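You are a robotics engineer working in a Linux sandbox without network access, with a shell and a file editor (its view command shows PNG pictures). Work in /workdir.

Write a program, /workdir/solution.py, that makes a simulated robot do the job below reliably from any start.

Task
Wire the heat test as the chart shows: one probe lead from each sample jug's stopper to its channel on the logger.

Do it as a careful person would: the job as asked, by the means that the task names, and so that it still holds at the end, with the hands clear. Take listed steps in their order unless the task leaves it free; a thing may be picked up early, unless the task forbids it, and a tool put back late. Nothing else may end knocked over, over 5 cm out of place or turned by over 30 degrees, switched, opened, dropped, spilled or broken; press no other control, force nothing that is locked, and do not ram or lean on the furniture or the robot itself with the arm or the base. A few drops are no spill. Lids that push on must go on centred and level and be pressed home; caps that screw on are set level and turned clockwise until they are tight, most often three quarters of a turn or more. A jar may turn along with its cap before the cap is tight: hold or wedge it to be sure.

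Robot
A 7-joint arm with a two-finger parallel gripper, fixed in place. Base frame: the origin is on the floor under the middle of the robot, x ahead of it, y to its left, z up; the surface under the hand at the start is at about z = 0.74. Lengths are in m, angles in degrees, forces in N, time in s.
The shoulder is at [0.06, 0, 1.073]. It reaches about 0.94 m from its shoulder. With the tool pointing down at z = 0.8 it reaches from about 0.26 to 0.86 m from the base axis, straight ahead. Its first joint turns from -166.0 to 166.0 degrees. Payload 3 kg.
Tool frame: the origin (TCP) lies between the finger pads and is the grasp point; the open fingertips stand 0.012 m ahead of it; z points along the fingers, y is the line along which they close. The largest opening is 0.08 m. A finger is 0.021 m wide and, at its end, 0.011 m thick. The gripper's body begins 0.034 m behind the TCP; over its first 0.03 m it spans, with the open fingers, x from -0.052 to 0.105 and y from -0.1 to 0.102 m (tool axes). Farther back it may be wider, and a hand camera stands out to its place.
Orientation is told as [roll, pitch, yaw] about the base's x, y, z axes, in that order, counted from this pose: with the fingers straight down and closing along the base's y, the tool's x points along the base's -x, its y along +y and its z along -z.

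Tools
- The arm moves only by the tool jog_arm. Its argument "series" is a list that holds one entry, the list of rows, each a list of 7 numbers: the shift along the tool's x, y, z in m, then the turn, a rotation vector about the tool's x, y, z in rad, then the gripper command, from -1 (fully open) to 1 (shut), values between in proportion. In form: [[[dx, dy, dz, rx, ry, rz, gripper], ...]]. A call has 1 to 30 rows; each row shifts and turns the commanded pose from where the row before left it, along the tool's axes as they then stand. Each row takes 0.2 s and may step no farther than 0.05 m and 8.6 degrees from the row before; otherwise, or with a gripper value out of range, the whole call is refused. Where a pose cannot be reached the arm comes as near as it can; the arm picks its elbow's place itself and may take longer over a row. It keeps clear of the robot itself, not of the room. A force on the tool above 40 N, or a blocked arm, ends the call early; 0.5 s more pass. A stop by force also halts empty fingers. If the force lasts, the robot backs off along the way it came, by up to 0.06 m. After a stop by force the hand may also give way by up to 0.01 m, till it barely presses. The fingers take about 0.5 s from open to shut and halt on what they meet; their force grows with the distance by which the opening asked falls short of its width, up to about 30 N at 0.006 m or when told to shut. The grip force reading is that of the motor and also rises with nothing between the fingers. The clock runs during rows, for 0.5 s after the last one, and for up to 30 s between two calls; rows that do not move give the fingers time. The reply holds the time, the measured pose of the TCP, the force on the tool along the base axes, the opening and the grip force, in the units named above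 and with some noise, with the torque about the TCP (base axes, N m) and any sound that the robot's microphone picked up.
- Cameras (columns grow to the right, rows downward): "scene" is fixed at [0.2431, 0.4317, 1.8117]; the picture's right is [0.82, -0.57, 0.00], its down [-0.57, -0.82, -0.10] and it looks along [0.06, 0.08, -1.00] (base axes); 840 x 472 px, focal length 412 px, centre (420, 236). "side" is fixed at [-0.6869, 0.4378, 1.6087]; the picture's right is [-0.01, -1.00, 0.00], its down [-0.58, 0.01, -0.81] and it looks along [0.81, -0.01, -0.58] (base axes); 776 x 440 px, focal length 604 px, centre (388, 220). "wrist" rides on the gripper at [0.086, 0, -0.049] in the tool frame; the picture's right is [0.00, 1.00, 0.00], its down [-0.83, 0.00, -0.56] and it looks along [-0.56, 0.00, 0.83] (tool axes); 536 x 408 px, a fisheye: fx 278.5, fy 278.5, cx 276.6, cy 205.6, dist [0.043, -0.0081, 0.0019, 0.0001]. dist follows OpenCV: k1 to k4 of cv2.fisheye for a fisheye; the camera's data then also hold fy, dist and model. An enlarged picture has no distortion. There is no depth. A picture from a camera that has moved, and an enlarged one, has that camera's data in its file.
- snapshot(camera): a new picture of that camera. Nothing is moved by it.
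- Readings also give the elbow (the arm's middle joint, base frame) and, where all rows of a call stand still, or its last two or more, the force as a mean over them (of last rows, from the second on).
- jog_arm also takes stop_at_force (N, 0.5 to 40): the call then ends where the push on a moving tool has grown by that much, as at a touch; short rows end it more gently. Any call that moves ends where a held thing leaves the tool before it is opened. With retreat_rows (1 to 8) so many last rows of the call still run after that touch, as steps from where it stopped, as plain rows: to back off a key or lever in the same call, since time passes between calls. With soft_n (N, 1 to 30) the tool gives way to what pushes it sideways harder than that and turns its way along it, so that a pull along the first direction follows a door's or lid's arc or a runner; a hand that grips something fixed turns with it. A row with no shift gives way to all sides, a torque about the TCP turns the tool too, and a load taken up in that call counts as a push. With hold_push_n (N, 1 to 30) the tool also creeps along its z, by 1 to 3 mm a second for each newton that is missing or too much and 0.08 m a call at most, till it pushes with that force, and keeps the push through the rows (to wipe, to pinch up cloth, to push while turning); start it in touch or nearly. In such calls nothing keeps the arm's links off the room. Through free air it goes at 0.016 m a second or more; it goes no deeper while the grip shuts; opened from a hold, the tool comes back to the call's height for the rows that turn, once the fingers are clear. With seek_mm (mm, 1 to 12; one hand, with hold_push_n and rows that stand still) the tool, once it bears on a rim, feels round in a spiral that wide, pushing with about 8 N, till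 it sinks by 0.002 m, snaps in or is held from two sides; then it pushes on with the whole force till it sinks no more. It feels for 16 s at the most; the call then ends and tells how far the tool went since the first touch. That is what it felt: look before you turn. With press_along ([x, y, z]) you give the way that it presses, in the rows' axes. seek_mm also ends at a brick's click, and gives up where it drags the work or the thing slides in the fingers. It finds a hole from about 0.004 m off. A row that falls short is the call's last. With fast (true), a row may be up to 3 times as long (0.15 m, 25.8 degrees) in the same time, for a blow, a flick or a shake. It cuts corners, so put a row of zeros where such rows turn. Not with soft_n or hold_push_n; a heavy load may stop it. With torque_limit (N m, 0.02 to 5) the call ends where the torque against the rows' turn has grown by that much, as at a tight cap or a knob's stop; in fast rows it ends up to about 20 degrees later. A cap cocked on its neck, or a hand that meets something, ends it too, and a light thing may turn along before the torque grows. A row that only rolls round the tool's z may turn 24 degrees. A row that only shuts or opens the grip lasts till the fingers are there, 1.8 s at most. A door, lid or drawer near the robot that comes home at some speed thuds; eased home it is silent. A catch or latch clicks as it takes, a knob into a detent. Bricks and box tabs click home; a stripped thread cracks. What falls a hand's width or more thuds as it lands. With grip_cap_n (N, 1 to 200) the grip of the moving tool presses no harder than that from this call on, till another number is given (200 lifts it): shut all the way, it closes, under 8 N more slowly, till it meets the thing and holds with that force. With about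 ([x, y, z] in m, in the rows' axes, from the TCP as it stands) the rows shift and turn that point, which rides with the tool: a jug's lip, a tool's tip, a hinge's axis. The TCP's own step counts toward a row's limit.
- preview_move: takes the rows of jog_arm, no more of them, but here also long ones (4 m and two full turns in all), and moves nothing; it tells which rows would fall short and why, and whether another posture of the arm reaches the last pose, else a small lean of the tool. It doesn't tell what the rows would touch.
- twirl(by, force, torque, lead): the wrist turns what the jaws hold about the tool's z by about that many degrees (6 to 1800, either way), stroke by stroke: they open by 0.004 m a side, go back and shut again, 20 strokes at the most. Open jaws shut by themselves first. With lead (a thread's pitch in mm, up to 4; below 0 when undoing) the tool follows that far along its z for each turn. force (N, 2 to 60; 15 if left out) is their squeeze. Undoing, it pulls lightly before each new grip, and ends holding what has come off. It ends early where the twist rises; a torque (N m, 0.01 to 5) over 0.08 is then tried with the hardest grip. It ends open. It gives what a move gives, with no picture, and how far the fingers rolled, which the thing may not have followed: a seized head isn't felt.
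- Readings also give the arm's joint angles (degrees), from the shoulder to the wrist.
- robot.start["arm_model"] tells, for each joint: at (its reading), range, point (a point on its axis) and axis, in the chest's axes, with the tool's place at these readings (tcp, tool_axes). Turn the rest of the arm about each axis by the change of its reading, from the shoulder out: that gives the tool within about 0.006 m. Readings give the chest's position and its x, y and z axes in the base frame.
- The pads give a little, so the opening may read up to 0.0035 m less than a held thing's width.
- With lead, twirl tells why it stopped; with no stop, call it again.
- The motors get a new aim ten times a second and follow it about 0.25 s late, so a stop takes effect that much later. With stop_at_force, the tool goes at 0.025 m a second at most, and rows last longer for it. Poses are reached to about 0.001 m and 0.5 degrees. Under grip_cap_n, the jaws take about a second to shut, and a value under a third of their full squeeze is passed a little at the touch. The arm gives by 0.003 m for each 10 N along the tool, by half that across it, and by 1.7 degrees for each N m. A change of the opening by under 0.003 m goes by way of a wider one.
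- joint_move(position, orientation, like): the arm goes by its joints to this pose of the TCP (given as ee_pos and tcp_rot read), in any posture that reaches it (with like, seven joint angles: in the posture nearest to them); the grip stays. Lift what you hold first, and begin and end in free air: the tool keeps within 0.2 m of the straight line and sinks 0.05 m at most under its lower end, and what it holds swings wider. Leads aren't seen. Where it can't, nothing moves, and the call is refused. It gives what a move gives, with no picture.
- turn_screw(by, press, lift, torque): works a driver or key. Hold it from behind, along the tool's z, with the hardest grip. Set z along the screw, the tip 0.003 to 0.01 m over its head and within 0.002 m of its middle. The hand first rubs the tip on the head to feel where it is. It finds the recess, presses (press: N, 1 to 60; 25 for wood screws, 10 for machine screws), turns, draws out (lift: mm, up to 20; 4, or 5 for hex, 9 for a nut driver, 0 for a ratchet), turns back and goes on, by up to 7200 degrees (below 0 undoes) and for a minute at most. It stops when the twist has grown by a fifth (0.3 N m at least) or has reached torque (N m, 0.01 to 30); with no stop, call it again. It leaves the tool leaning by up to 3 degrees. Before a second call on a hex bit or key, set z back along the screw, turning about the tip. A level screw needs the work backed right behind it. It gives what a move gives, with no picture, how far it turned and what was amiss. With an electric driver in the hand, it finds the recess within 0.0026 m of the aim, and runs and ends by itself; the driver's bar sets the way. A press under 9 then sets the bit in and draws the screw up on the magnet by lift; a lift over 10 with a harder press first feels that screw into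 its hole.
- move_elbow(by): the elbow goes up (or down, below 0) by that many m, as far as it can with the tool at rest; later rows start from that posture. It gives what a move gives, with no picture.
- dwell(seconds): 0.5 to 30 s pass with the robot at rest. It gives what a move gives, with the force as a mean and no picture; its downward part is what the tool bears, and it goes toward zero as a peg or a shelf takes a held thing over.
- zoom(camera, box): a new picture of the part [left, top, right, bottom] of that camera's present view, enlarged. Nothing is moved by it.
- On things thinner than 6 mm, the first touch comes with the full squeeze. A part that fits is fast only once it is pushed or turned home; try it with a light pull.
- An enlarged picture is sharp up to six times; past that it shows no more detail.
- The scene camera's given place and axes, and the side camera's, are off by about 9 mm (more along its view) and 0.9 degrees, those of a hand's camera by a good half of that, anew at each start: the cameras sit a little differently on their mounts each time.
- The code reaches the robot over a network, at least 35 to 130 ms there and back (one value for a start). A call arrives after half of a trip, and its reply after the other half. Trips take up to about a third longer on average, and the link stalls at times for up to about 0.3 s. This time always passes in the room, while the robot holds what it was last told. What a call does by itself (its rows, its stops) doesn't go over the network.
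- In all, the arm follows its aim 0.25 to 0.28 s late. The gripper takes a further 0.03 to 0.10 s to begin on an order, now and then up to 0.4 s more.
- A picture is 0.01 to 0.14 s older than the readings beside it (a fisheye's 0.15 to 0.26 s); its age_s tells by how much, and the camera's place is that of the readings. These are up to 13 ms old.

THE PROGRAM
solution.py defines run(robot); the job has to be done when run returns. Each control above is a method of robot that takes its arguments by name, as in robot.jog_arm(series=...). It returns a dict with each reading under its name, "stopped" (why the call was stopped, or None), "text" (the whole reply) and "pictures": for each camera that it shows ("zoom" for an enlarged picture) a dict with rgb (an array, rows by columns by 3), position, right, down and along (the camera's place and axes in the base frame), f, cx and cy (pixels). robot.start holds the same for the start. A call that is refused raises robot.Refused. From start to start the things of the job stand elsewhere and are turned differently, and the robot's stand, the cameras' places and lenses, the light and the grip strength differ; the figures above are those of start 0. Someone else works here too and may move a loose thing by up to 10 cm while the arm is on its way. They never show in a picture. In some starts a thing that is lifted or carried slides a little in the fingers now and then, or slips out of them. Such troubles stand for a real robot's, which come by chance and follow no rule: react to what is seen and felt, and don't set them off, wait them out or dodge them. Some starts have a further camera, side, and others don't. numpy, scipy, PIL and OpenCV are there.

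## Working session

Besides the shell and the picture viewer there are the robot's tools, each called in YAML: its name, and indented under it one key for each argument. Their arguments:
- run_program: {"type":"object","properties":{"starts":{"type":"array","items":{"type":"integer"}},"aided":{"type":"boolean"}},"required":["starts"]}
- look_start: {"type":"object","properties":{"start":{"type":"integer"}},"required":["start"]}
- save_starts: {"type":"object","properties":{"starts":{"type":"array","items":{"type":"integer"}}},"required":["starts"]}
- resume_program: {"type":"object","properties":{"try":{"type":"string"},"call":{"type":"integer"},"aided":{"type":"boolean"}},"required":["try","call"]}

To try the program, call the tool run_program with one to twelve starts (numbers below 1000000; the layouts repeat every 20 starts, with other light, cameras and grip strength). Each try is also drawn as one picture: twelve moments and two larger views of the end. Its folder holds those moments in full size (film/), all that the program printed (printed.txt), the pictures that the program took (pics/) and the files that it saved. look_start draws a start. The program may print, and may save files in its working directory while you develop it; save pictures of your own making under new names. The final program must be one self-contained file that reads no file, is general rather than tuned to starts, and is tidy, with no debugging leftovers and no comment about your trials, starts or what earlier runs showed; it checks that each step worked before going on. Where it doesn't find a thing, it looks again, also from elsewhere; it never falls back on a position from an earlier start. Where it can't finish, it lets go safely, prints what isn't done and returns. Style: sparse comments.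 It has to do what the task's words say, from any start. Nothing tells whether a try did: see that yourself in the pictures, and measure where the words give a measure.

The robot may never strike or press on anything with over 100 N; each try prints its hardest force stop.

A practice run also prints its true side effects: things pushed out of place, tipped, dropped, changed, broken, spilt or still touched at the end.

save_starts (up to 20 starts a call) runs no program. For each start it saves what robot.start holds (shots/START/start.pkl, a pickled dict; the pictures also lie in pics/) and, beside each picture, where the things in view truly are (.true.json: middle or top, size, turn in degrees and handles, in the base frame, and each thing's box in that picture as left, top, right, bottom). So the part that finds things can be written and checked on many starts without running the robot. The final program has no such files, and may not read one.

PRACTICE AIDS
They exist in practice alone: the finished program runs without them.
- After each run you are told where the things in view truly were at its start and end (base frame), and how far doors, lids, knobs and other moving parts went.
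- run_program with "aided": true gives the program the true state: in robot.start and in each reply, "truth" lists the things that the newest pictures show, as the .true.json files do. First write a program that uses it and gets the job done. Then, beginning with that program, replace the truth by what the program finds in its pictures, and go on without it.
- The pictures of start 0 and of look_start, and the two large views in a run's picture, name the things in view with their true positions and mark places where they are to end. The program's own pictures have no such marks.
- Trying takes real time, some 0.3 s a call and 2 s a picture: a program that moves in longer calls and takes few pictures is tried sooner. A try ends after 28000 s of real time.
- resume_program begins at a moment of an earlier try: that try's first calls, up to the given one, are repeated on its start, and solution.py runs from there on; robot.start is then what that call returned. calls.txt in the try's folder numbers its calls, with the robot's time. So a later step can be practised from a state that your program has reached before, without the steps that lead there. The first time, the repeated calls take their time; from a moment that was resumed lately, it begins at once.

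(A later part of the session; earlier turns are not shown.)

```bash
cd /workdir; cat src/a_base.py src/b_arm.py
```

```text
"""Wires the heat test: a probe lead from each jug's stopper to the channel that the chart gives it."""
import functools
import itertools
from dataclasses import dataclass, field

import cv2
import numpy as np
from scipy import ndimage
from scipy.optimize import least_squares, linear_sum_assignment
from scipy.sparse import csr_matrix
from scipy.sparse.csgraph import dijkstra
from scipy.spatial.transform import Rotation

X, Y, Z = np.eye(3)
FINGERS_DOWN = np.diag([-1.0, 1.0, -1.0])
NOMINAL_TABLE = 0.74

CHANNELS = 4
SOCKET_HEIGHT = 0.036
SOCKET_PITCH = 0.040
SOCKET_RADIUS = 0.00735
LOGGER_SIZE = np.array([0.180, 0.102, 0.085])
JUG_HEIGHT = 0.244
JUG_PROFILE = ([0.0, 0.02, 0.08, 0.13, 0.17, 0.195, 0.205, 0.222, 0.228, 0.244],
               [0.060, 0.064, 0.068, 0.065, 0.056, 0.047, 0.062, 0.062, 0.034, 0.034])


class Trouble(Exception):
    """A step could not be done."""


# ---------------------------------------------------------------- geometry

def unit(v):
    v = np.asarray(v, float)
    return v / (np.linalg.norm(v, axis=-1, keepdims=True) + 1e-12)


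def flat(v):
    return np.asarray(v, float) * [1, 1, 0]


def dist(a, b):
    return float(np.linalg.norm(np.subtract(a, b)))


def turn(axis, degrees):
    return Rotation.from_rotvec(unit(axis) * np.radians(degrees)).as_matrix()


def rotvec(matrix):
    return Rotation.from_matrix(matrix).as_rotvec()


def heading(angle):
    return np.array([np.cos(angle), np.sin(angle), 0.0])


def bearing(v):
    return float(np.arctan2(v[1], v[0]))


def hold(tip_way, lean, side=-Z):
    """Tool axes for holding a thing that points along tip_way, with the camera looking at its tip.

    side is the way from the hand to the thing across its axis; the fingers lean towards the tip.
    """
    across = unit(side - tip_way * (side @ tip_way))
    c, s = np.cos(np.radians(lean)), np.sin(np.radians(lean))
    z, x = across * c + tip_way * s, tip_way * c - across * s
    return np.column_stack([x, np.cross(z, x), z])


def peaks(score, spacing, floor):
    """Rows and columns of the local maxima above floor, best first."""
    found = np.argwhere((score >= ndimage.maximum_filter(score, spacing)) & (score > floor))
    return found[np.argsort(-score[tuple(found.T)])]


def refined_peak(score):
    """The maximum of a score map as (column, row) to a fraction of a pixel, and its value."""
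    row, col = np.unravel_index(np.argmax(score), score.shape)
    place = []
    for line, i in ((score[row], col), (score[:, col], row)):
        shift = 0.0
        if 0 < i < len(line) - 1:
            shift = 0.5 * (line[i + 1] - line[i - 1]) / (2 * line[i] - line[i - 1] - line[i + 1] + 1e-9)
        place.append(i + shift)
    return np.array(place), float(score[row, col])


# ---------------------------------------------------------------- pictures

class Sheet:
    """A pixel grid laid on a plane in the room."""

    def __init__(self, centre, right, down, width, height, step):
        self.right, self.down, self.step = right, down, step
        self.shape = (int(round(height / step)) | 1, int(round(width / step)) | 1)
        self.origin = centre - step * (right * (self.shape[1] // 2) + down * (self.shape[0] // 2))

    def point(self, col, row):
        col, row = np.asarray(col, float)[..., None], np.asarray(row, float)[..., None]
        return self.origin + self.step * (col * self.right + row * self.down)

    def pixel(self, point):
        offset = np.asarray(point) - self.origin
        return np.stack([offset @ self.right, offset @ self.down], -1) / self.step

    def points(self):
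        return self.point(*np.meshgrid(np.arange(self.shape[1]), np.arange(self.shape[0])))


class View:
    """A picture with its camera; mount is the camera's shift and turn from its given place."""

    def __init__(self, picture, mount=None, tool=None, opening=0.08):
        self.rgb = np.asarray(picture["rgb"])[..., :3].astype(np.float32)
        self.given_place = np.array(picture["position"], float)
        axes = np.column_stack([picture["right"], picture["down"], picture["along"]])
        self.given_axes = Rotation.from_matrix(axes).as_matrix()
        self.focal = np.array([picture["f"], picture.get("fy") or picture["f"]], float)
        self.centre = np.array([picture["cx"], picture["cy"]], float) - 0.5
        self.fisheye = picture.get("dist") if "fish" in str(picture.get("model")) else None
        self.tool, self.opening = tool, opening
        self.remount(np.zeros(6) if mount is None else mount)

    def remount(self, mount):
        self.place = self.given_place + self.given_axes @ mount[:3]
        self.axes = self.given_axes @ cv2.Rodrigues(np.array(mount[3:6], float))[0]

    def project(self, points):
        local = (np.asarray(points) - self.place) @ self.axes
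        if self.fisheye is None:
            scale = 1 / np.maximum(local[..., 2], 1e-4)
        else:
            radius = np.hypot(local[..., 0], local[..., 1]) + 1e-12
            angle = np.arctan2(radius, local[..., 2])
            scale = angle * np.polyval(np.r_[self.fisheye[::-1], 1], angle ** 2) / radius
        return local[..., :2] * scale[..., None] * self.focal + self.centre

    def ray(self, pixel):
        x = (np.asarray(pixel, float) - self.centre) / self.focal
        if self.fisheye is not None:
            x = cv2.fisheye.undistortPoints(x.reshape(1, 1, 2), np.eye(3), np.array(self.fisheye)).ravel()
        return self.axes @ unit(np.r_[x, 1])

    def hit(self, pixel, height):
        ray = self.ray(pixel)
        return self.place + ray * (height - self.place[2]) / min(ray[2], -1e-6)

    def sample(self, points):
        """Colours at a 2-D array of points, and where they are in the picture and not behind a finger."""
        pixels = np.clip(self.project(points), -100, 5000).astype(np.float32)
        colours = cv2.remap(self.rgb, pixels, None, cv2.INTER_CUBIC, borderMode=cv2.BORDER_REPLICATE)
        seen = cv2.remap(self.unhidden(), pixels, None, cv2.INTER_NEAREST) > 0
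        return np.clip(colours, 0, 255), seen

    def unhidden(self):
        mask = np.ones(self.rgb.shape[:2], np.uint8)
        if self.tool is not None:
            place, axes = self.tool
            for side in (-1, 1):
                corners = [[x, side * (self.opening / 2 + y), z] for x in (-0.013, 0.013)
                           for y, z in ((-0.002, 0.014), (0.018, 0.014), (-0.002, -0.034), (0.032, -0.034))]
                outline = np.clip(self.project(place + np.array(corners) @ axes.T), -20000, 20000)
                cv2.fillConvexPoly(mask, cv2.convexHull(outline.astype(np.int32)), 0)
        return mask


def grey(rgb):
    return rgb.mean(-1)


def blur(image, sigma):
    return cv2.GaussianBlur(image.astype(np.float32), (0, 0), sigma)


def greenness(rgb):
    return (rgb[..., 1] - rgb[..., 0]) / (rgb[..., 1] + rgb[..., 0] + 12)


def yellowness(rgb):
    red, green, blue = np.moveaxis(rgb, -1, 0)
    return (np.minimum(red * 0.85, green * 1.3) - blue - 2 * np.maximum(green - red, 0)) / (red + 40)


def match(image, template):
    """Normalised correlation, the same size as the image."""
    rows, cols = template.shape[0] // 2, template.shape[1] // 2
    padded = cv2.copyMakeBorder(image.astype(np.float32), rows, rows, cols, cols, cv2.BORDER_REPLICATE)
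    return cv2.matchTemplate(padded, template.astype(np.float32), cv2.TM_CCOEFF_NORMED)


def rings(radii, shades, step):
    """A picture of concentric bands; the last radius only sets its size."""
    half = int(round(radii[-1] / step))
    radius = np.hypot(*np.mgrid[-half:half + 1, -half:half + 1]) * step
    picture = np.full(radius.shape, float(shades[0]))
    for edge, inner, outer in zip(radii, shades, shades[1:]):
        picture += (outer - inner) * np.clip((radius - edge) / step + 0.5, 0, 1)
    return blur(picture, 0.7)


def probe_sightings(view, height):
    """Places of small yellow things that lie on green."""
    count, labels, stats, centres = cv2.connectedComponentsWithStats((yellowness(view.rgb) > 0.45).astype(np.uint8))
    green = greenness(view.rgb) > 0.08
    places = []
    for i in range(1, count):
        place = view.hit(centres[i], height)
        scale = view.focal[0] / dist(place, view.place)
        if not 6e-5 < stats[i, cv2.CC_STAT_AREA] / scale ** 2 < 1.2e-3 or np.linalg.norm(flat(place)) > 1.0:
            continue
        col, row, half = int(centres[i][0]), int(centres[i][1]), int(0.03 * scale) + 2
        if green[max(row - half, 0):row + half, max(col - half, 0):col + half].mean() > 0.3:
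            places.append(place)
    return places


# ---------------------------------------------------------------- the room and the arm

@dataclass(eq=False)
class Jug:
    hole: np.ndarray
    colour: np.ndarray = None
    channel: int = None
    wired: bool = False


@dataclass
class Room:
    """What the arm has to keep clear of. Till the jugs are found, all below their tops counts as taken."""
    table: float = NOMINAL_TABLE
    logger: np.ndarray = None
    back: np.ndarray = None
    edge: float = -0.25
    jugs: list = field(default_factory=list)
    plugged: set = field(default_factory=set)

    @property
    def right(self):
        return np.cross(self.back, Z)

    def at(self, right, back, up):
        return flat(self.logger) + right * self.right + back * self.back + (self.table + up) * Z

    def local(self, points):
        return (points - self.at(0, 0, 0)) @ np.column_stack([self.right, self.back, Z])

    def socket(self, index):
        return self.at((index - 1.5) * SOCKET_PITCH, 0, SOCKET_HEIGHT)

    def gap(self, points):
        """Distance from the things on and around the bench; the bench top itself is left out."""
        if not self.jugs:
            return points[..., 2] - self.table - JUG_HEIGHT
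        local = self.local(points)
        right, back, up = np.moveaxis(local, -1, 0)
        outside = np.abs(local - [0, LOGGER_SIZE[1] / 2, 0]) - LOGGER_SIZE * [0.5, 0.5, 1]
        gap = np.linalg.norm(np.maximum(outside, 0), axis=-1) + np.minimum(outside.max(-1), 0)
        gap = np.minimum(gap, np.maximum(0.19 - back, up - 0.5))
        span = max(0.34, *(abs(self.local(jug.hole)[0]) for jug in self.jugs))
        gap = np.minimum(gap, span + 0.19 - np.abs(right))
        for index in self.plugged:
            offset = local - self.local(self.socket(index))
            gap = np.minimum(gap, np.linalg.norm(offset + Y * np.clip(-offset[..., 1:2], 0, 0.04), axis=-1) - 0.006)
        girth = np.interp(up, *JUG_PROFILE)
        for jug in self.jugs:
            radial = np.linalg.norm(points[..., :2] - jug.hole[:2], axis=-1)
            above = up - JUG_HEIGHT
            gap = np.minimum(gap, np.where(above > 0, np.hypot(np.maximum(radial - 0.05, 0), above), radial - girth))
            if jug.wired:
                gap = np.minimum(gap, np.hypot(radial, np.maximum(np.abs(above) - 0.06, 0)) - 0.008)
        return gap


def box_points(x, y, z, step=0.014):
    grid = np.array(list(itertools.product(
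        *(np.linspace(a, b, int(np.ceil((b - a) / step)) + 1) for a, b in (x, y, z)))))
    return grid[(np.isclose(grid, [x[0], y[0], z[0]]) | np.isclose(grid, [x[1], y[1], z[1]])).sum(1) >= 2]


HAND = np.vstack([
    box_points((-0.020, 0.020), (-0.102, 0.102), (-0.100, -0.034)),
    box_points((-0.020, 0.020), (-0.102, 0.102), (-0.078, -0.056)),
    box_points((-0.032, 0.032), (-0.050, 0.050), (-0.112, -0.065), 0.025),
    box_points((-0.052, -0.029), (-0.016, 0.016), (-0.082, -0.046), 0.02),
    box_points((0.074, 0.106), (-0.013, 0.013), (-0.084, -0.052), 0.02),
    box_points((-0.030, 0.030), (-0.090, -0.040), (-0.137, -0.112), 0.03),
])


def finger_points(opening):
    tips = box_points((-0.0105, 0.0105), (opening / 2, opening / 2 + 0.012), (-0.008, 0.012), 0.03)
    roots = box_points((-0.0105, 0.0105), (opening / 2, opening / 2 + 0.026), (-0.034, -0.030), 0.03)
    return np.vstack([tips, roots, tips * [1, -1, 1], roots * [1, -1, 1]])


class Arm:
    """Kinematics for many postures at once."""

    def __init__(self, start):
        model = start["arm_model"]
        chest, chest_axes = np.array(start["chest position"]), np.array(start["chest axes"])
        self.zero = np.radians(model["at"])
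        self.low, self.high = np.radians(model["range"]).T
        self.points = chest + np.array(model["point"]) @ chest_axes
        self.axes = unit(np.array(model["axis"]) @ chest_axes)
        self.tcp = chest + np.array(model["tcp"]) @ chest_axes
        self.tool = Rotation.from_matrix((np.array(model["tool_axes"]) @ chest_axes).T).as_matrix()
        self.skews = [np.cross(np.eye(3), axis) for axis in self.axes]

    def chain(self, q):
        """Tool places and axes, and each joint's point and axis."""
        angles = (np.atleast_2d(q) - self.zero)[..., None, None]
        frame, shift = np.eye(3) * np.ones((len(angles), 1, 1)), 0.0
        points, axes = [], []
        for i, skew in enumerate(self.skews):
            points.append(frame @ self.points[i] + shift)
            axes.append(frame @ self.axes[i])
            frame = frame @ (np.eye(3) + np.sin(angles[:, i]) * skew + (1 - np.cos(angles[:, i])) * (skew @ skew))
            shift = points[-1] - frame @ self.points[i]
        return frame @ self.tcp + shift, frame @ self.tool, np.stack(points, 1), np.stack(axes, 1)

    def solve(self, place, axes, q, rounds=25):
        """Postures near q that put the tool at the pose, and which of them do."""
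        q = np.atleast_2d(q).copy()
        for _ in range(rounds):
            tcp, tool, points, joint_axes = self.chain(q)
            error = np.hstack([place - tcp, 0.3 * rotvec(axes @ tool.transpose(0, 2, 1))])
            if np.abs(error).max() < 1e-5:
                break
            columns = np.concatenate([np.cross(joint_axes, tcp[:, None] - points), 0.3 * joint_axes], 2)
            normal = columns.transpose(0, 2, 1) @ columns + 2e-5 * np.eye(6)
            step = (columns @ np.linalg.solve(normal, error[..., None]))[..., 0]
            q = np.clip(q + step / np.maximum(np.abs(step).max(1, keepdims=True) / 0.5, 1), self.low, self.high)
        return q, np.abs(error).max(1) < 4e-4

    def link_gap(self, q, room):
        tcp, tool, points, axes = self.chain(q)
        wrist, fore, pivot, roll = points[:, 5], axes[:, 4], axes[:, 5], tool[:, :, 2]
        flange = tcp - 0.207 * roll
        balls = [(wrist, 0.054), (wrist + 0.07 * pivot, 0.055), (wrist - 0.07 * fore + 0.09 * pivot, 0.042),
                 (wrist - 0.13 * fore + 0.08 * pivot, 0.042), (wrist - 0.19 * fore + 0.04 * pivot, 0.055),
                 (wrist - 0.25 * fore, 0.06), (wrist - 0.32 * fore, 0.065), (points[:, 3], 0.09),
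                 (flange - 0.04 * roll, 0.052), (flange + 0.01 * roll, 0.052), (flange + 0.06 * roll, 0.047),
                 ((wrist + flange) / 2, 0.052)]
        centres, radii = np.stack([centre for centre, _ in balls], 1), [radius for _, radius in balls]
        return (np.minimum(room.gap(centres), centres[..., 2] - room.table) - radii).min(1)

    def postures(self, place, axes, room, near):
        """Postures for a pose, best first, with their costs: away from the joints' ends and the room."""
        random = np.random.default_rng(0)
        swing = random.uniform(-65, 65, 160)
        seeds = np.radians(np.column_stack([
            np.degrees(bearing(place)) - swing, random.uniform(-10, 50, 160), swing, np.full(160, 120.0),
            random.uniform(-155, 155, 160), random.uniform(-10, 80, 160), random.uniform(-190, 110, 160)]))
        q, reached = self.solve(place, axes, np.vstack([near, near + random.normal(0, 0.25, (30, 7)), seeds]))
        q = q[reached]
        if not len(q):
            return q, np.zeros(0)
        margin = np.degrees(np.minimum(q - self.low, self.high - q))
        gap = self.link_gap(q, room)
        cost = ((np.maximum(20 - margin, 0) / 8) ** 2).sum(1) + (np.maximum(0.06 - gap, 0) / 0.016) ** 2
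        cost += (q[:, 2] / 0.9) ** 2 + 0.25 * ((q - near) ** 2).sum(1)
        order = [i for i in np.argsort(cost) if gap[i] > 0.008 and margin[i].min() > 3]
        return q[order], cost[order]


class Hand:
    """Moves the robot and takes its pictures."""

    def __init__(self, robot, room):
        self.robot, self.room, self.arm = robot, room, Arm(robot.start)
        self.reading = robot.start
        self.aim = self.pose()
        self.opening, self.snaps = 0.08, 0
        self.load, self.tether = np.zeros((0, 3)), None
        self.mount = np.zeros(6)
        self.wrist = robot.start["pictures"].get("wrist") or robot.snapshot(camera="wrist")["pictures"]["wrist"]
        view, (place, axes) = View(self.wrist), self.aim
        self.eye_place, self.eye_axes = axes.T @ (view.place - place), axes.T @ view.axes

    def pose(self):
        axes = Rotation.from_euler("xyz", self.reading["tcp_rot"], degrees=True).as_matrix() @ FINGERS_DOWN
        return np.array(self.reading["ee_pos"], float), axes

    def joints(self):
        return np.radians(self.reading["joint angles"])

    def note(self, reading, aim):
        self.reading = reading
        self.snaps += any(sound in str(reading.get("heard")) for sound in ("snap", "click"))
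        if reading.get("heard"): print("   heard", reading["heard"])
        if "40" in str(reading["stopped"]) or (reading["stopped"] and "asked" not in reading["stopped"]): print("   STOP", reading["stopped"][:90], reading["ft_force"])
        astray = reading["stopped"] or dist(self.pose()[0], aim[0]) > 0.008
        self.aim = self.pose() if astray else aim
        return reading

    def rest(self, seconds=0.5):
        """Waits, and gives the mean force on the tool."""
        self.note(self.robot.dwell(seconds=seconds), self.aim)
        return np.array(self.reading.get("mean force", self.reading["ft_force"]), float)

    def jog(self, rows, aim, **options):
        grip = float(np.clip(1 - self.opening / 0.04, -1, 1))
        rows = [[*map(float, row), grip] for row in rows]
        return self.note(self.robot.jog_arm(series=[rows], **options), aim)

    def grip(self, opening, **options):
        self.opening = opening
        self.jog([np.zeros(6)] * 2, self.aim, **options)
        return self.reading["grip_width"]

    def line(self, place, axes=None, step=0.03, **options):
        """Goes straight to a pose; tells whether the move was stopped."""
        start, start_axes = self.aim
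        axes = start_axes if axes is None else axes
        spin = rotvec(start_axes.T @ axes)
        count = int(max(dist(place, start) / step, np.linalg.norm(spin) / 0.12)) + 1
        frames = start_axes @ Rotation.from_rotvec(np.outer(np.arange(count + 1) / count, spin)).as_matrix()
        rows = [np.r_[frame.T @ (place - start), spin] / count for frame in frames[:-1]]
        for first in range(0, count, 30):
            last = min(first + 30, count)
            if self.jog(rows[first:last], (start + (place - start) * last / count, frames[last]), **options)["stopped"]:
                return True
        return False

    def shift(self, by, **options):
        return self.line(self.aim[0] + by, **options)

    def settle(self, place, axes):
        """Goes to a pose close by, and takes out what the joints' friction leaves."""
        for _ in range(4):
            self.aim = self.pose()
            if dist(self.aim[0], place) < 0.0005 and np.linalg.norm(rotvec(self.aim[1].T @ axes)) < 0.006:
                break
            self.line(place, axes)
            self.rest()

    def hand_gap(self, places, axes, opening=None):
        """Least distance of the hand and its load from the room's things, and from the bench top."""
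        body = np.vstack([HAND, finger_points(self.opening if opening is None else opening), self.load])
        points = np.reshape(places, (-1, 1, 3)) + body @ np.reshape(axes, (-1, 3, 3)).transpose(0, 2, 1)
        return self.room.gap(points).min(1), points[..., 2].min(1) - self.room.table

    def route_cost(self, stops):
        """The length of a way through postures, or infinity where it isn't clear."""
        q = np.vstack([np.linspace(a, b, int(np.abs(b - a).max() / 0.07) + 3) for a, b in zip(stops, stops[1:])])
        places, axes = self.arm.chain(q)[:2]
        gap = np.minimum.reduce([*self.hand_gap(places, axes), self.arm.link_gap(q, self.room)])
        gone = np.r_[0, np.cumsum(np.linalg.norm(np.diff(places, axis=0), axis=1))]
        wanted = np.minimum(0.03, np.minimum(gap[0] + 0.1 * gone, gap[-1] + 0.1 * (gone[-1] - gone)) - 0.004)
        if (gap < wanted).any():
            return np.inf
        if len(self.load):
            stretch = np.linalg.norm(places - self.tether, axis=1)
            out = self.room.local(places)[:, 1]
            if stretch.max() > max(0.5, *(stretch[[0, -1]] + 0.02)) or out.min() < min(-0.2, *(out[[0, -1]] - 0.02)):
                return np.inf
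        turned = np.linalg.norm(rotvec(axes[:-1].transpose(0, 2, 1) @ axes[1:]), axis=1).sum()
        return 4 * gone[-1] + turned * (2.0 if len(self.load) else 0.3)

    def routes(self, start, goal):
        yield [start, goal]
        toward_robot = -heading(bearing(self.aim[0])) if self.room.back is None else -self.room.back
        for up, near in ((0.06, 0.02), (0.03, 0.08), (0.12, 0.06), (0.22, 0.05), (0.12, 0.14), (0.32, 0.08)):
            detours = []
            for q in (start, (start + goal) / 2, goal):
                place, axes = self.arm.chain(q)[:2]
                moved, reached = self.arm.solve(place[0] + up * Z + near * toward_robot, axes[0], q)
                detours.append(moved[0] if reached[0] else q)
            for chosen in ((1,), (0,), (2,), (0, 2), (0, 1, 2)):
                yield [start, *(detours[i] for i in chosen), goal]

    def plan(self, place, axes, then=None):
        """Postures to go through to a pose; the last also suits going on straight to the place then."""
        start = self.joints()
        goals, costs = self.arm.postures(place if then is None else then, axes, self.room, start)
        best, best_cost, tried = None, np.inf, []
        for goal, cost in zip(goals, costs):
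            if cost > best_cost or len(tried) == 8:
                break
            if any(np.abs(goal - other).max() < 0.3 for other in tried):
                continue
            tried.append(goal)
            goal, reached = self.arm.solve(place, axes, goal)
            if not reached[0] or self.arm.link_gap(goal, self.room)[0] < 0.008:
                continue
            for stops in self.routes(start, goal[0]):
                total = cost + self.route_cost(stops)
                if total < best_cost:
                    best, best_cost = stops, total
                if np.isfinite(total):
                    break
        return best

    def reach(self, place, axes, then=None):
        """Goes to a pose through free air, if there is a way."""
        stops = self.plan(place, axes, then)
        if stops is None:
            return False
        for a, b in zip(stops, stops[1:]):
            for q in np.linspace(a, b, int(np.abs(b - a).max() / 0.9) + 2)[1:]:
                places, frames = self.arm.chain(q)[:2]
                if np.allclose(q, stops[-1]):
                    places, frames = [place], [axes]
                self.swing(places[0], frames[0], q)
        if dist(self.pose()[0], place) > 0.008:
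            raise Trouble("the arm fell short")
        return True

    def swing(self, place, axes, q):
        angles = Rotation.from_matrix(axes @ FINGERS_DOWN).as_euler("xyz", degrees=True)
        try:
            self.note(self.robot.joint_move(position=place.tolist(), orientation=angles.tolist(),
                                            like=np.degrees(q).tolist()), (place, axes))
        except self.robot.Refused:
            self.line(place, axes)
        if self.reading["stopped"]:
            raise Trouble(f"the arm was stopped: {self.reading['stopped']}")

    def gaze(self, target, distance, pitch, yaw, roll=0.0):
        """The tool pose from which the wrist camera looks at a point."""
        ahead = heading(yaw)
        along = ahead * np.cos(np.radians(pitch)) - Z * np.sin(np.radians(pitch))
        right = turn(along, roll) @ np.cross(Z, ahead)
        axes = np.column_stack([right, np.cross(along, right), along]) @ self.eye_axes.T
        return target - distance * along - axes @ self.eye_place, axes

    def look_from(self, target, distance, *angles):
        """Points the camera at a target, from farther off where there is no room; tells whether it could."""
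        for extra in (0, 0.03, 0.06, 0.1, 0.15):
            place, axes = self.gaze(target, distance + extra, *angles)
            if min(gap[0] for gap in self.hand_gap(place, axes)) > 0.03 and self.reach(place, axes):
                self.rest()
                return True
        return False

    def picture(self, target=None, radius=None):
        """The wrist camera's whole view, or the part round a point, enlarged."""
        if target is None:
            picture = self.robot.snapshot(camera="wrist")["pictures"]["wrist"]
        else:
            place, axes = self.pose()
            view = View(self.wrist)
            view.given_place, view.given_axes = place + axes @ self.eye_place, axes @ self.eye_axes
            view.remount(self.mount)
            size = np.array(view.rgb.shape[1::-1])
            half = np.clip(view.focal[0] * np.arctan(radius / dist(target, view.place)), 20, size.min() // 2)
            middle = np.clip(view.project(target), half, size - half)
            box = [int(edge) for edge in np.r_[middle - half, middle + half]]
            picture = self.robot.zoom(camera="wrist", box=box)["pictures"]["zoom"]
        return View(picture, self.mount, self.pose(), self.reading["grip_width"])
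```

```bash
cd /workdir; cat src/c_see.py src/d_leads.py
```

```text
# ---------------------------------------------------------------- finding the logger and the jugs

def socket_picture(step):
    return rings((0.002, 0.003, SOCKET_RADIUS, 0.0105), (0.25, 0.55, 0.35, 1.0), step)


def locate_logger(view, around, table):
    """The middle of a row of four sockets and the way into them, or None."""
    back = unit(flat(around - view.place))
    sheet = Sheet(flat(around) + (table + SOCKET_HEIGHT) * Z, np.cross(back, Z), -back, 0.6, 0.45, 0.001)
    colours, seen = view.sample(sheet.points())
    shade = grey(colours)
    score = match(shade, socket_picture(sheet.step)) * seen * (blur(shade, 2) < 0.9 * blur(shade, 9))
    near_best = ndimage.maximum_filter(score, 3)
    best, best_score = None, 0.6
    for a, b in itertools.permutations(peaks(score, 9, 0.5)[:60], 2):
        if a[1] < b[1] and abs(dist(a, b) * sheet.step - 3 * SOCKET_PITCH) < 0.008:
            values = near_best[tuple(np.rint(np.linspace(a, b, 4)).astype(int).T)]
            if values.mean() > best_score and values.min() > 0.45:
                best, best_score = (sheet.point(a[1], a[0]), sheet.point(b[1], b[0])), values.mean()
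    return best and ((best[0] + best[1]) / 2, np.cross(Z, unit(best[1] - best[0])))


def socket_pixels(view, room, slack):
    """Where each socket is in the picture, looked for within slack of where it should be."""
    sheet = Sheet(room.logger, room.right, -Z, 0.15 + 2 * slack, 0.03 + 2 * slack, 0.00025)
    colours, seen = view.sample(sheet.points())
    template = socket_picture(sheet.step)
    score = match(grey(colours), template) * ndimage.minimum_filter(seen, len(template))
    expected = np.rint([sheet.pixel(room.socket(i)) for i in range(4)]).astype(int)

    def window(pixel, half):
        return score[pixel[1] - half:pixel[1] + half + 1, pixel[0] - half:pixel[0] + half + 1]

    wide, narrow = int(slack / sheet.step), 14
    offset = np.rint(refined_peak(sum(window(pixel, wide) for pixel in expected))[0] - wide).astype(int)
    found = []
    for i, pixel in enumerate(expected + offset):
        place, value = refined_peak(window(pixel, narrow))
        if value > 0.7:
            found.append((i, view.project(sheet.point(*(pixel + place - narrow)))))
    return found


def adjust(sightings, room):
    """Fits the logger's place and the camera's mount to sightings of the sockets; gives the mount and the miss."""
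    def misses(x):
        room.logger, room.back, room.table = x[6:9].copy(), heading(x[9]), x[8] - SOCKET_HEIGHT
        errors = [x[:3] / [0.005, 0.005, 0.01], x[3:6] / 0.008, [(room.table - NOMINAL_TABLE) / 0.01]]
        for view, found in sightings:
            view.remount(x[:6])
            for i, pixel in found:
                socket = room.socket(i)
                errors.append((view.project(socket) - pixel) / view.focal * dist(socket, view.place) / 0.0002)
        return np.concatenate(errors)

    start = np.r_[np.zeros(6), room.logger, bearing(room.back)]
    fit = least_squares(misses, start, loss="soft_l1", f_scale=2.0, x_scale=0.01)
    return fit.x[:6], 0.0002 * float(np.sqrt(np.mean(misses(fit.x)[7:] ** 2)))


def stopper_picture(step, size=0.022):
    return rings((0.0024, 0.0045, 0.009, size), (0.25, 0.85, 0.15, 1.0), step)


def locate_stoppers(view, around, room, width, depth, step=0.001):
    """The holes in the stoppers near a point, the clearest first."""
    sheet = Sheet(flat(around) + (room.table + JUG_HEIGHT) * Z, room.right, -room.back, width, depth, step)
    colours, seen = view.sample(sheet.points())
    blue = colours[..., 2]
    score = match(blue, stopper_picture(step)) * seen * (blur(blue, 0.004 / step) < 0.8 * blur(blue, 0.013 / step))
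    return [sheet.point(*(refined_peak(score[row - 1:row + 2, col - 1:col + 2])[0] + [col - 1, row - 1]))
            for row, col in peaks(score, int(0.09 / step), 0.78) if min(row, col) > 0]


def jug_colour(view, jug, table):
    facing = bearing(view.place - jug.hole)
    points = [[flat(jug.hole) + np.interp(up, *JUG_PROFILE) * heading(facing + angle) + (table + up) * Z
               for angle in np.linspace(-0.6, 0.6, 12)] for up in np.linspace(0.07, 0.17, 12)]
    colours, seen = view.sample(np.array(points))
    return np.median(colours[seen], axis=0) if seen.mean() > 0.4 else None


# ---------------------------------------------------------------- reading the chart

def glyph(ink):
    """A sign's ink, cut out and brought to a standard size."""
    rows, cols = np.nonzero(ink > 0.45 * ink.max())
    cut = ink[max(rows.min() - 1, 0):rows.max() + 2, max(cols.min() - 1, 0):cols.max() + 2]
    cut = blur(cv2.resize(cut, (20, 28), interpolation=cv2.INTER_AREA), 1.3)
    return unit((cut - cut.mean()).ravel())


def socket_labels(view, room):
    """The digit under each socket."""
    labels = []
    for i in range(4):
        sheet = Sheet(room.socket(i) - 0.022 * Z, room.right, -Z, 0.026, 0.023, 0.0005)
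        shade = grey(view.sample(sheet.points())[0])
        labels.append(glyph(np.clip(1 - shade / np.percentile(shade, 85, axis=1, keepdims=True), 0, 1)))
    return labels


def chart_rows(view, around, room):
    """For each arrow on the chart: the colour of the jug drawn before it and the last sign after it."""
    facing = unit(around - view.place)
    right = unit(room.right - facing * (room.right @ facing))
    colours = view.sample(Sheet(around, right, np.cross(facing, right), 0.56, 0.5, 0.0005).points())[0]
    darkest = colours.min(-1)
    paper = cv2.morphologyEx(blur(darkest, 1), cv2.MORPH_CLOSE, np.ones((71, 71), np.uint8))
    ink = np.clip(1 - darkest / (paper + 1), 0, 1) * (paper > 0.55 * np.percentile(paper, 85))
    _, labels, stats, _ = cv2.connectedComponentsWithStats((ink > 0.25).astype(np.uint8))
    arrows = []
    for i, (left, top, width, height, _) in enumerate(stats):
        thickness = (labels[top:top + height, left:left + width] == i).sum(0)
        if i and 45 < width < 160 and 2.3 < width / height < 6 and thickness[:int(0.6 * width)].max() < 0.65 * height:
            arrows.append((left, top + height // 2, width))
    columns = [[b for b in arrows if abs(b[0] - a[0]) < a[2] / 2] for a in arrows]
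    solid = cv2.erode((ink > 0.2).astype(np.uint8), np.ones((17, 17), np.uint8)) > 0
    rows = []
    for left, row, width in max(columns, key=len, default=[]):
        band = slice(max(row - int(0.3 * width), 0), row + int(0.3 * width))
        after = ink[band, left + width + 2:]
        inked = np.flatnonzero(after.max(0) > 0.55 * after[:, :2 * width].max())
        text = np.split(inked, np.flatnonzero(np.diff(inked) > 0.3 * width) + 1)[0]
        icon = np.flatnonzero(solid[row, :left])
        if len(text) > 9 and len(icon):
            last = text[np.argmax(np.diff(text) * (text[1:] > text[-1] - 0.4 * width)) + 1:]
            icon = icon[icon > icon[-1] - 0.2 * width]
            rows.append((np.median(colours[row, icon], axis=0), glyph(after[:, max(last[0] - 4, 0):last[-1] + 5])))
    return rows


def hue(colour):
    return np.r_[colour / (colour.sum() + 30), colour.sum() / 1000]


def best_pairs(cost):
    """The cheapest assignment of rows to columns, and by how much the next one is dearer."""
    orders = list(itertools.permutations(range(cost.shape[1]), cost.shape[0]))
    totals = np.array([cost[np.arange(len(cost)), order].sum() for order in orders])
    ranking = np.argsort(totals)
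    return orders[ranking[0]], totals[ranking[1]] - totals[ranking[0]] if len(orders) > 1 else np.inf


def read_chart(rows, labels, jugs):
    """The socket for each jug, or None where the reading isn't sure."""
    if len(rows) != len(jugs):
        return None
    likeness = np.array([[sign @ label for label in labels] for _, sign in rows])
    sockets, sign_lead = best_pairs(1 - likeness)
    row_of, colour_lead = best_pairs(np.array([[dist(hue(jug.colour), hue(c)) for c, _ in rows] for jug in jugs]))
    if sign_lead < 0.15 or colour_lead < 0.15 or likeness[np.arange(len(rows)), sockets].min() < 0.6:
        return None
    return [sockets[row] for row in row_of]


# ---------------------------------------------------------------- finding the leads

@dataclass(frozen=True)
class Kind:
    """Sizes of a lead's end, along its axis from the front of its body."""
    name: str
    pin: float
    pin_radius: float
    body: float
    radius: float
    boot: float
    grip: float


PLUG = Kind("plug", 0.014, 0.00175, 0.028, 0.006, 0.008, 0.020)
PROBE = Kind("probe", 0.045, 0.002, 0.032, 0.0065, 0.008, 0.0205)
CABLE_RADIUS = 0.00225
STENCIL = (0.1, 0.024)


@dataclass(eq=False)
class End:
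    """A plug or probe: where the front of its body is, and the way it points."""
    kind: Kind
    front: np.ndarray
    way: np.ndarray
    score: float = 0.0
    bench: "Bench" = None

    def along(self, distance):
        return self.front + np.multiply.outer(distance, self.way)

    @property
    def middle(self):
        return self.along(-self.kind.body / 2)

    @property
    def tail(self):
        return self.along(-self.kind.body - self.kind.boot)


@functools.lru_cache(None)
def stencils(kind, step):
    """Weights that pick out an end in each of a bench picture's layers."""
    points = Sheet(np.zeros(3), X, Y, *STENCIL, step).points()
    ahead, aside = points[..., 0] - kind.body / 2, np.abs(points[..., 1])

    def box(rear, front, radius):
        inside = np.clip(np.minimum(ahead - rear, front - ahead) / step + 0.5, 0, 1)
        return inside * np.clip((radius - aside) / step + 0.5, 0, 1)

    def mean(area):
        return area / area.sum()

    tail = -kind.body - kind.boot
    body, boot = box(-kind.body, 0, kind.radius), box(tail, -kind.body, 0.003)
    rim = box(tail - 0.002, 0.005, kind.radius + 0.004) - body
    light = 0.12 * mean(box(tail - 0.012, tail - 0.001, 0.002)) - 0.1 * mean(boot)
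    if kind is PLUG:
        weights = {"dark": 0.7 * (body + 2 * boot - rim) / body.sum(),
                   "light": light - 0.12 * mean(box(0.017, 0.027, 0.002))}
    else:
        weights = {"yellow": 0.7 * (body - rim) / body.sum(), "dark": 0.15 * mean(boot), "light": light}
    return {name: layer.astype(np.float32) for name, layer in weights.items()}


class Bench:
    """A picture of the bench top as seen from straight above, sorted into bare green and the things on it."""

    def __init__(self, view, room, centre, width, depth, step):
        self.sheet = Sheet(flat(centre) + (room.table + 0.006) * Z, room.right, -room.back, width, depth, step)
        self.eye, points = view.place, self.sheet.points()
        self.colours, seen = view.sample(points)
        self.seen = seen & ~self.shaded(room)
        coarse = cv2.resize(self.colours, None, fx=step / 0.003, fy=step / 0.003, interpolation=cv2.INTER_AREA)
        ground = cv2.resize(cv2.medianBlur(coarse.astype(np.uint8), 17), self.sheet.shape[::-1]).astype(np.float32)
        red, green = self.colours[..., 0], self.colours[..., 1]
        self.on_bench = self.seen & (room.local(points)[..., 1] > room.edge) & (greenness(ground) > 0.03)
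        self.yellow = np.clip((yellowness(self.colours) - 0.15) / 0.25, 0, 1) * self.seen
        beside = np.maximum(ground[..., 0], self.opened(blur(red, 0.8), 0.012))
        self.light = np.clip((red - beside) / (0.6 * ground[..., 1] + 15), 0, 1) * (1 - self.yellow) * self.seen
        greyer = 1 - np.maximum(greenness(self.colours), 0) / np.maximum(greenness(ground), 0.05)
        darker = 1 - green / (ground[..., 1] + 1)
        self.dark = np.clip(2.5 * (greyer + darker - 0.65), 0, 1) * np.clip((darker + 0.15) / 0.3, 0, 1) * self.on_bench

    def opened(self, layer, width):
        """A layer without its bright parts that are narrower than a width."""
        size = int(width / self.sheet.step) | 1
        return cv2.morphologyEx(layer.astype(np.float32), cv2.MORPH_OPEN, cv2.getStructuringElement(cv2.MORPH_ELLIPSE, (size, size)))

    def below(self, points):
        """Where raised points show on the sheet."""
        drop = np.maximum(self.eye[2] - points[..., 2:], 0.02)
        return self.eye + (points - self.eye) * (self.eye[2] - self.sheet.origin[2]) / drop

    def shaded(self, room):
        """The part of the sheet that the logger and the jugs hide."""
        circle = np.array([heading(angle) for angle in np.linspace(0, 2 * np.pi, 24)])
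        solids = [np.array([room.at(*(LOGGER_SIZE * corner)) for corner in itertools.product((-0.5, 0.5), (0, 1), (0, 1))])]
        solids += [np.vstack([flat(jug.hole) + radius * circle + (room.table + up) * Z for up, radius in zip(*JUG_PROFILE)])
                   for jug in room.jugs]
        mask = np.zeros(self.sheet.shape, np.uint8)
        for solid in solids:
            cv2.fillConvexPoly(mask, cv2.convexHull(self.sheet.pixel(self.below(solid)).astype(np.int32)), 1)
        return mask > 0

    def at(self, layer, points):
        pixels = self.sheet.pixel(points)
        return ndimage.map_coordinates(layer, [pixels[..., 1], pixels[..., 0]], order=1, output=np.float32)

    def likeness(self, kind, middle, angle, slack):
        """The best place, within slack of a middle, for an end that points one way."""
        way = heading(angle)
        patch = Sheet(middle, way, np.cross(Z, way), STENCIL[0] + 2 * slack, STENCIL[1] + 2 * slack, self.sheet.step)
        corners = self.sheet.pixel(patch.point([0, 1, 0], [0, 0, 1]))
        warp = np.column_stack([corners[1] - corners[0], corners[2] - corners[0], corners[0]])
        score = 0
        for name, weights in stencils(kind, self.sheet.step).items():
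            layer = cv2.warpAffine(getattr(self, name), warp, patch.shape[::-1],
                                   flags=cv2.INTER_LINEAR | cv2.WARP_INVERSE_MAP)
            score = score + cv2.matchTemplate(layer, weights, cv2.TM_CCORR)
        place, value = refined_peak(score)
        return End(kind, patch.point(*(place + np.array(weights.shape[::-1]) // 2)) + way * kind.body / 2, way, value)

    def fit(self, kind, middle, about=0.0, within=180):
        angles = about + np.radians(np.arange(-within, within + 1, 12))
        best = max((self.likeness(kind, middle, angle, 0.012) for angle in angles), key=lambda end: end.score)
        for spread in (5, 2, 1):
            angles = bearing(best.way) + np.radians([-spread, 0, spread])
            best = max((self.likeness(kind, best.middle, angle, 0.003) for angle in angles), key=lambda end: end.score)
        return best

    def ends(self, kind):
        """The plugs or probes that lie here, the clearest first."""
        step = self.sheet.step
        blobs = blur(self.dark if kind is PLUG else self.yellow, 0.005 / step)
        found = []
        for row, col in peaks(blobs, int(0.015 / step), 0.35)[:12]:
            place = self.sheet.point(col, row)
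            if all(dist(place, end.middle) > 0.012 for end in found):
                found.append(self.fit(kind, place))
        found.sort(key=lambda end: -end.score)
        return [end for i, end in enumerate(found)
                if end.score > 0.38 and all(dist(end.middle, other.middle) > 0.01 for other in found[:i])]

    def follow(self, end, steps=95, stride=0.008):
        """Smooth, light lines from an end's tail: for each step the places, headings, costs and forerunners."""
        ridge = np.clip(2.2 * (blur(self.light, 0.0012 / self.sheet.step) - blur(self.light, 0.005 / self.sheet.step)), 0, 1)
        bends = np.radians([0, 5, -5, 11, -11, 19, -19, 30, -30, 45, -45, 165, -165, 175, -175])
        bend_costs = np.minimum((bends / 0.45) ** 2, 6)
        trail = [(end.tail[None], np.array([bearing(-end.way)]), np.zeros(1), np.zeros(1, int))]
        for _ in range(steps):
            places, angles, costs, _ = trail[-1]
            before = np.repeat(np.arange(len(places)), len(bends))
            angles = (angles[:, None] + bends).ravel()
            ways = stride * np.column_stack([np.cos(angles), np.sin(angles), 0 * angles])
            strength = np.minimum(self.at(ridge, places[before] + ways), self.at(ridge, places[before] + ways / 2))
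            places = places[before] + ways
            costs = (costs[:, None] + bend_costs).ravel() + 2 * np.clip(1 - strength / 0.7, 0, 1) ** 2
            order = np.argsort(costs)[:4000]
            cells = np.rint(np.column_stack([places[order, :2] / 0.003, angles[order] % (2 * np.pi) / 0.2])).astype(int)
            keep = order[np.sort(np.unique(cells @ [1 << 24, 1 << 8, 1], return_index=True)[1])[:500]]
            trail.append((places[keep], angles[keep], costs[keep], before[keep]))
        return trail

    def litter(self, end, steps=7):
        """Maps of all else that lies about an end and its cable, and of what of it stands higher than a cable."""
        own, step = np.zeros(self.sheet.shape, np.uint8), self.sheet.step
        for line, width in (([end.along(end.kind.pin), end.front], 0.008), ([end.tail, *self.cable(end, steps)], 0.011)):
            cv2.polylines(own, [np.rint(self.sheet.pixel(line)).astype(np.int32)], False, 1, int(width / step))
        corners = [end.along(along) + aside * (end.kind.radius + 0.0025) * np.cross(Z, end.way)
                   for along in (0.003, -end.kind.body - end.kind.boot) for aside in (-1, 1)]
        cv2.fillConvexPoly(own, cv2.convexHull(np.rint(self.sheet.pixel(corners)).astype(np.int32)), 1)
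        others = self.on_bench & (own == 0)
        tall = np.clip((self.opened(np.maximum(self.yellow, self.dark) * others, 0.007) - 0.3) / 0.4, 0, 1)
        return np.maximum(np.clip((blur(self.light * others, 0.001 / step) - 0.25) / 0.4, 0, 1), tall), tall

    def cable(self, end, steps):
        """Points along the first stretch of an end's cable."""
        trail, index, points = self.follow(end, steps + 4), 0, []
        for places, _, _, before in trail[::-1]:
            points.append(places[index])
            index = before[index]
        return np.array(points[::-1][:steps])


def link_cost(trail, probe):
    """How poorly a traced cable of about a lead's length runs into a probe's tail."""
    return min((costs + (np.linalg.norm(places - probe.tail, axis=1) / 0.008) ** 2
                + 4 * (1 - np.cos(angles - bearing(probe.way)))).min() for places, angles, costs, _ in trail[60:])


def side_by_side_cost(plug, probe):
    offset = probe.tail - plug.tail
    return min(abs(offset @ plug.way) / 0.004 + np.linalg.norm(offset) / 0.02 + 12 * dist(plug.way, probe.way), 22)


def bench_edge(view, room):
    """How far in front of the logger the green top ends."""
    sheet = Sheet(room.at(0, -0.25, 0), room.right, -room.back, 0.5, 0.4, 0.002)
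    colours, seen = view.sample(sheet.points())
    green = ((greenness(colours) > 0.05) & seen).mean(1)
    return room.local(sheet.point(0, np.argmax(np.cumsum(green - 0.5))))[1]
```

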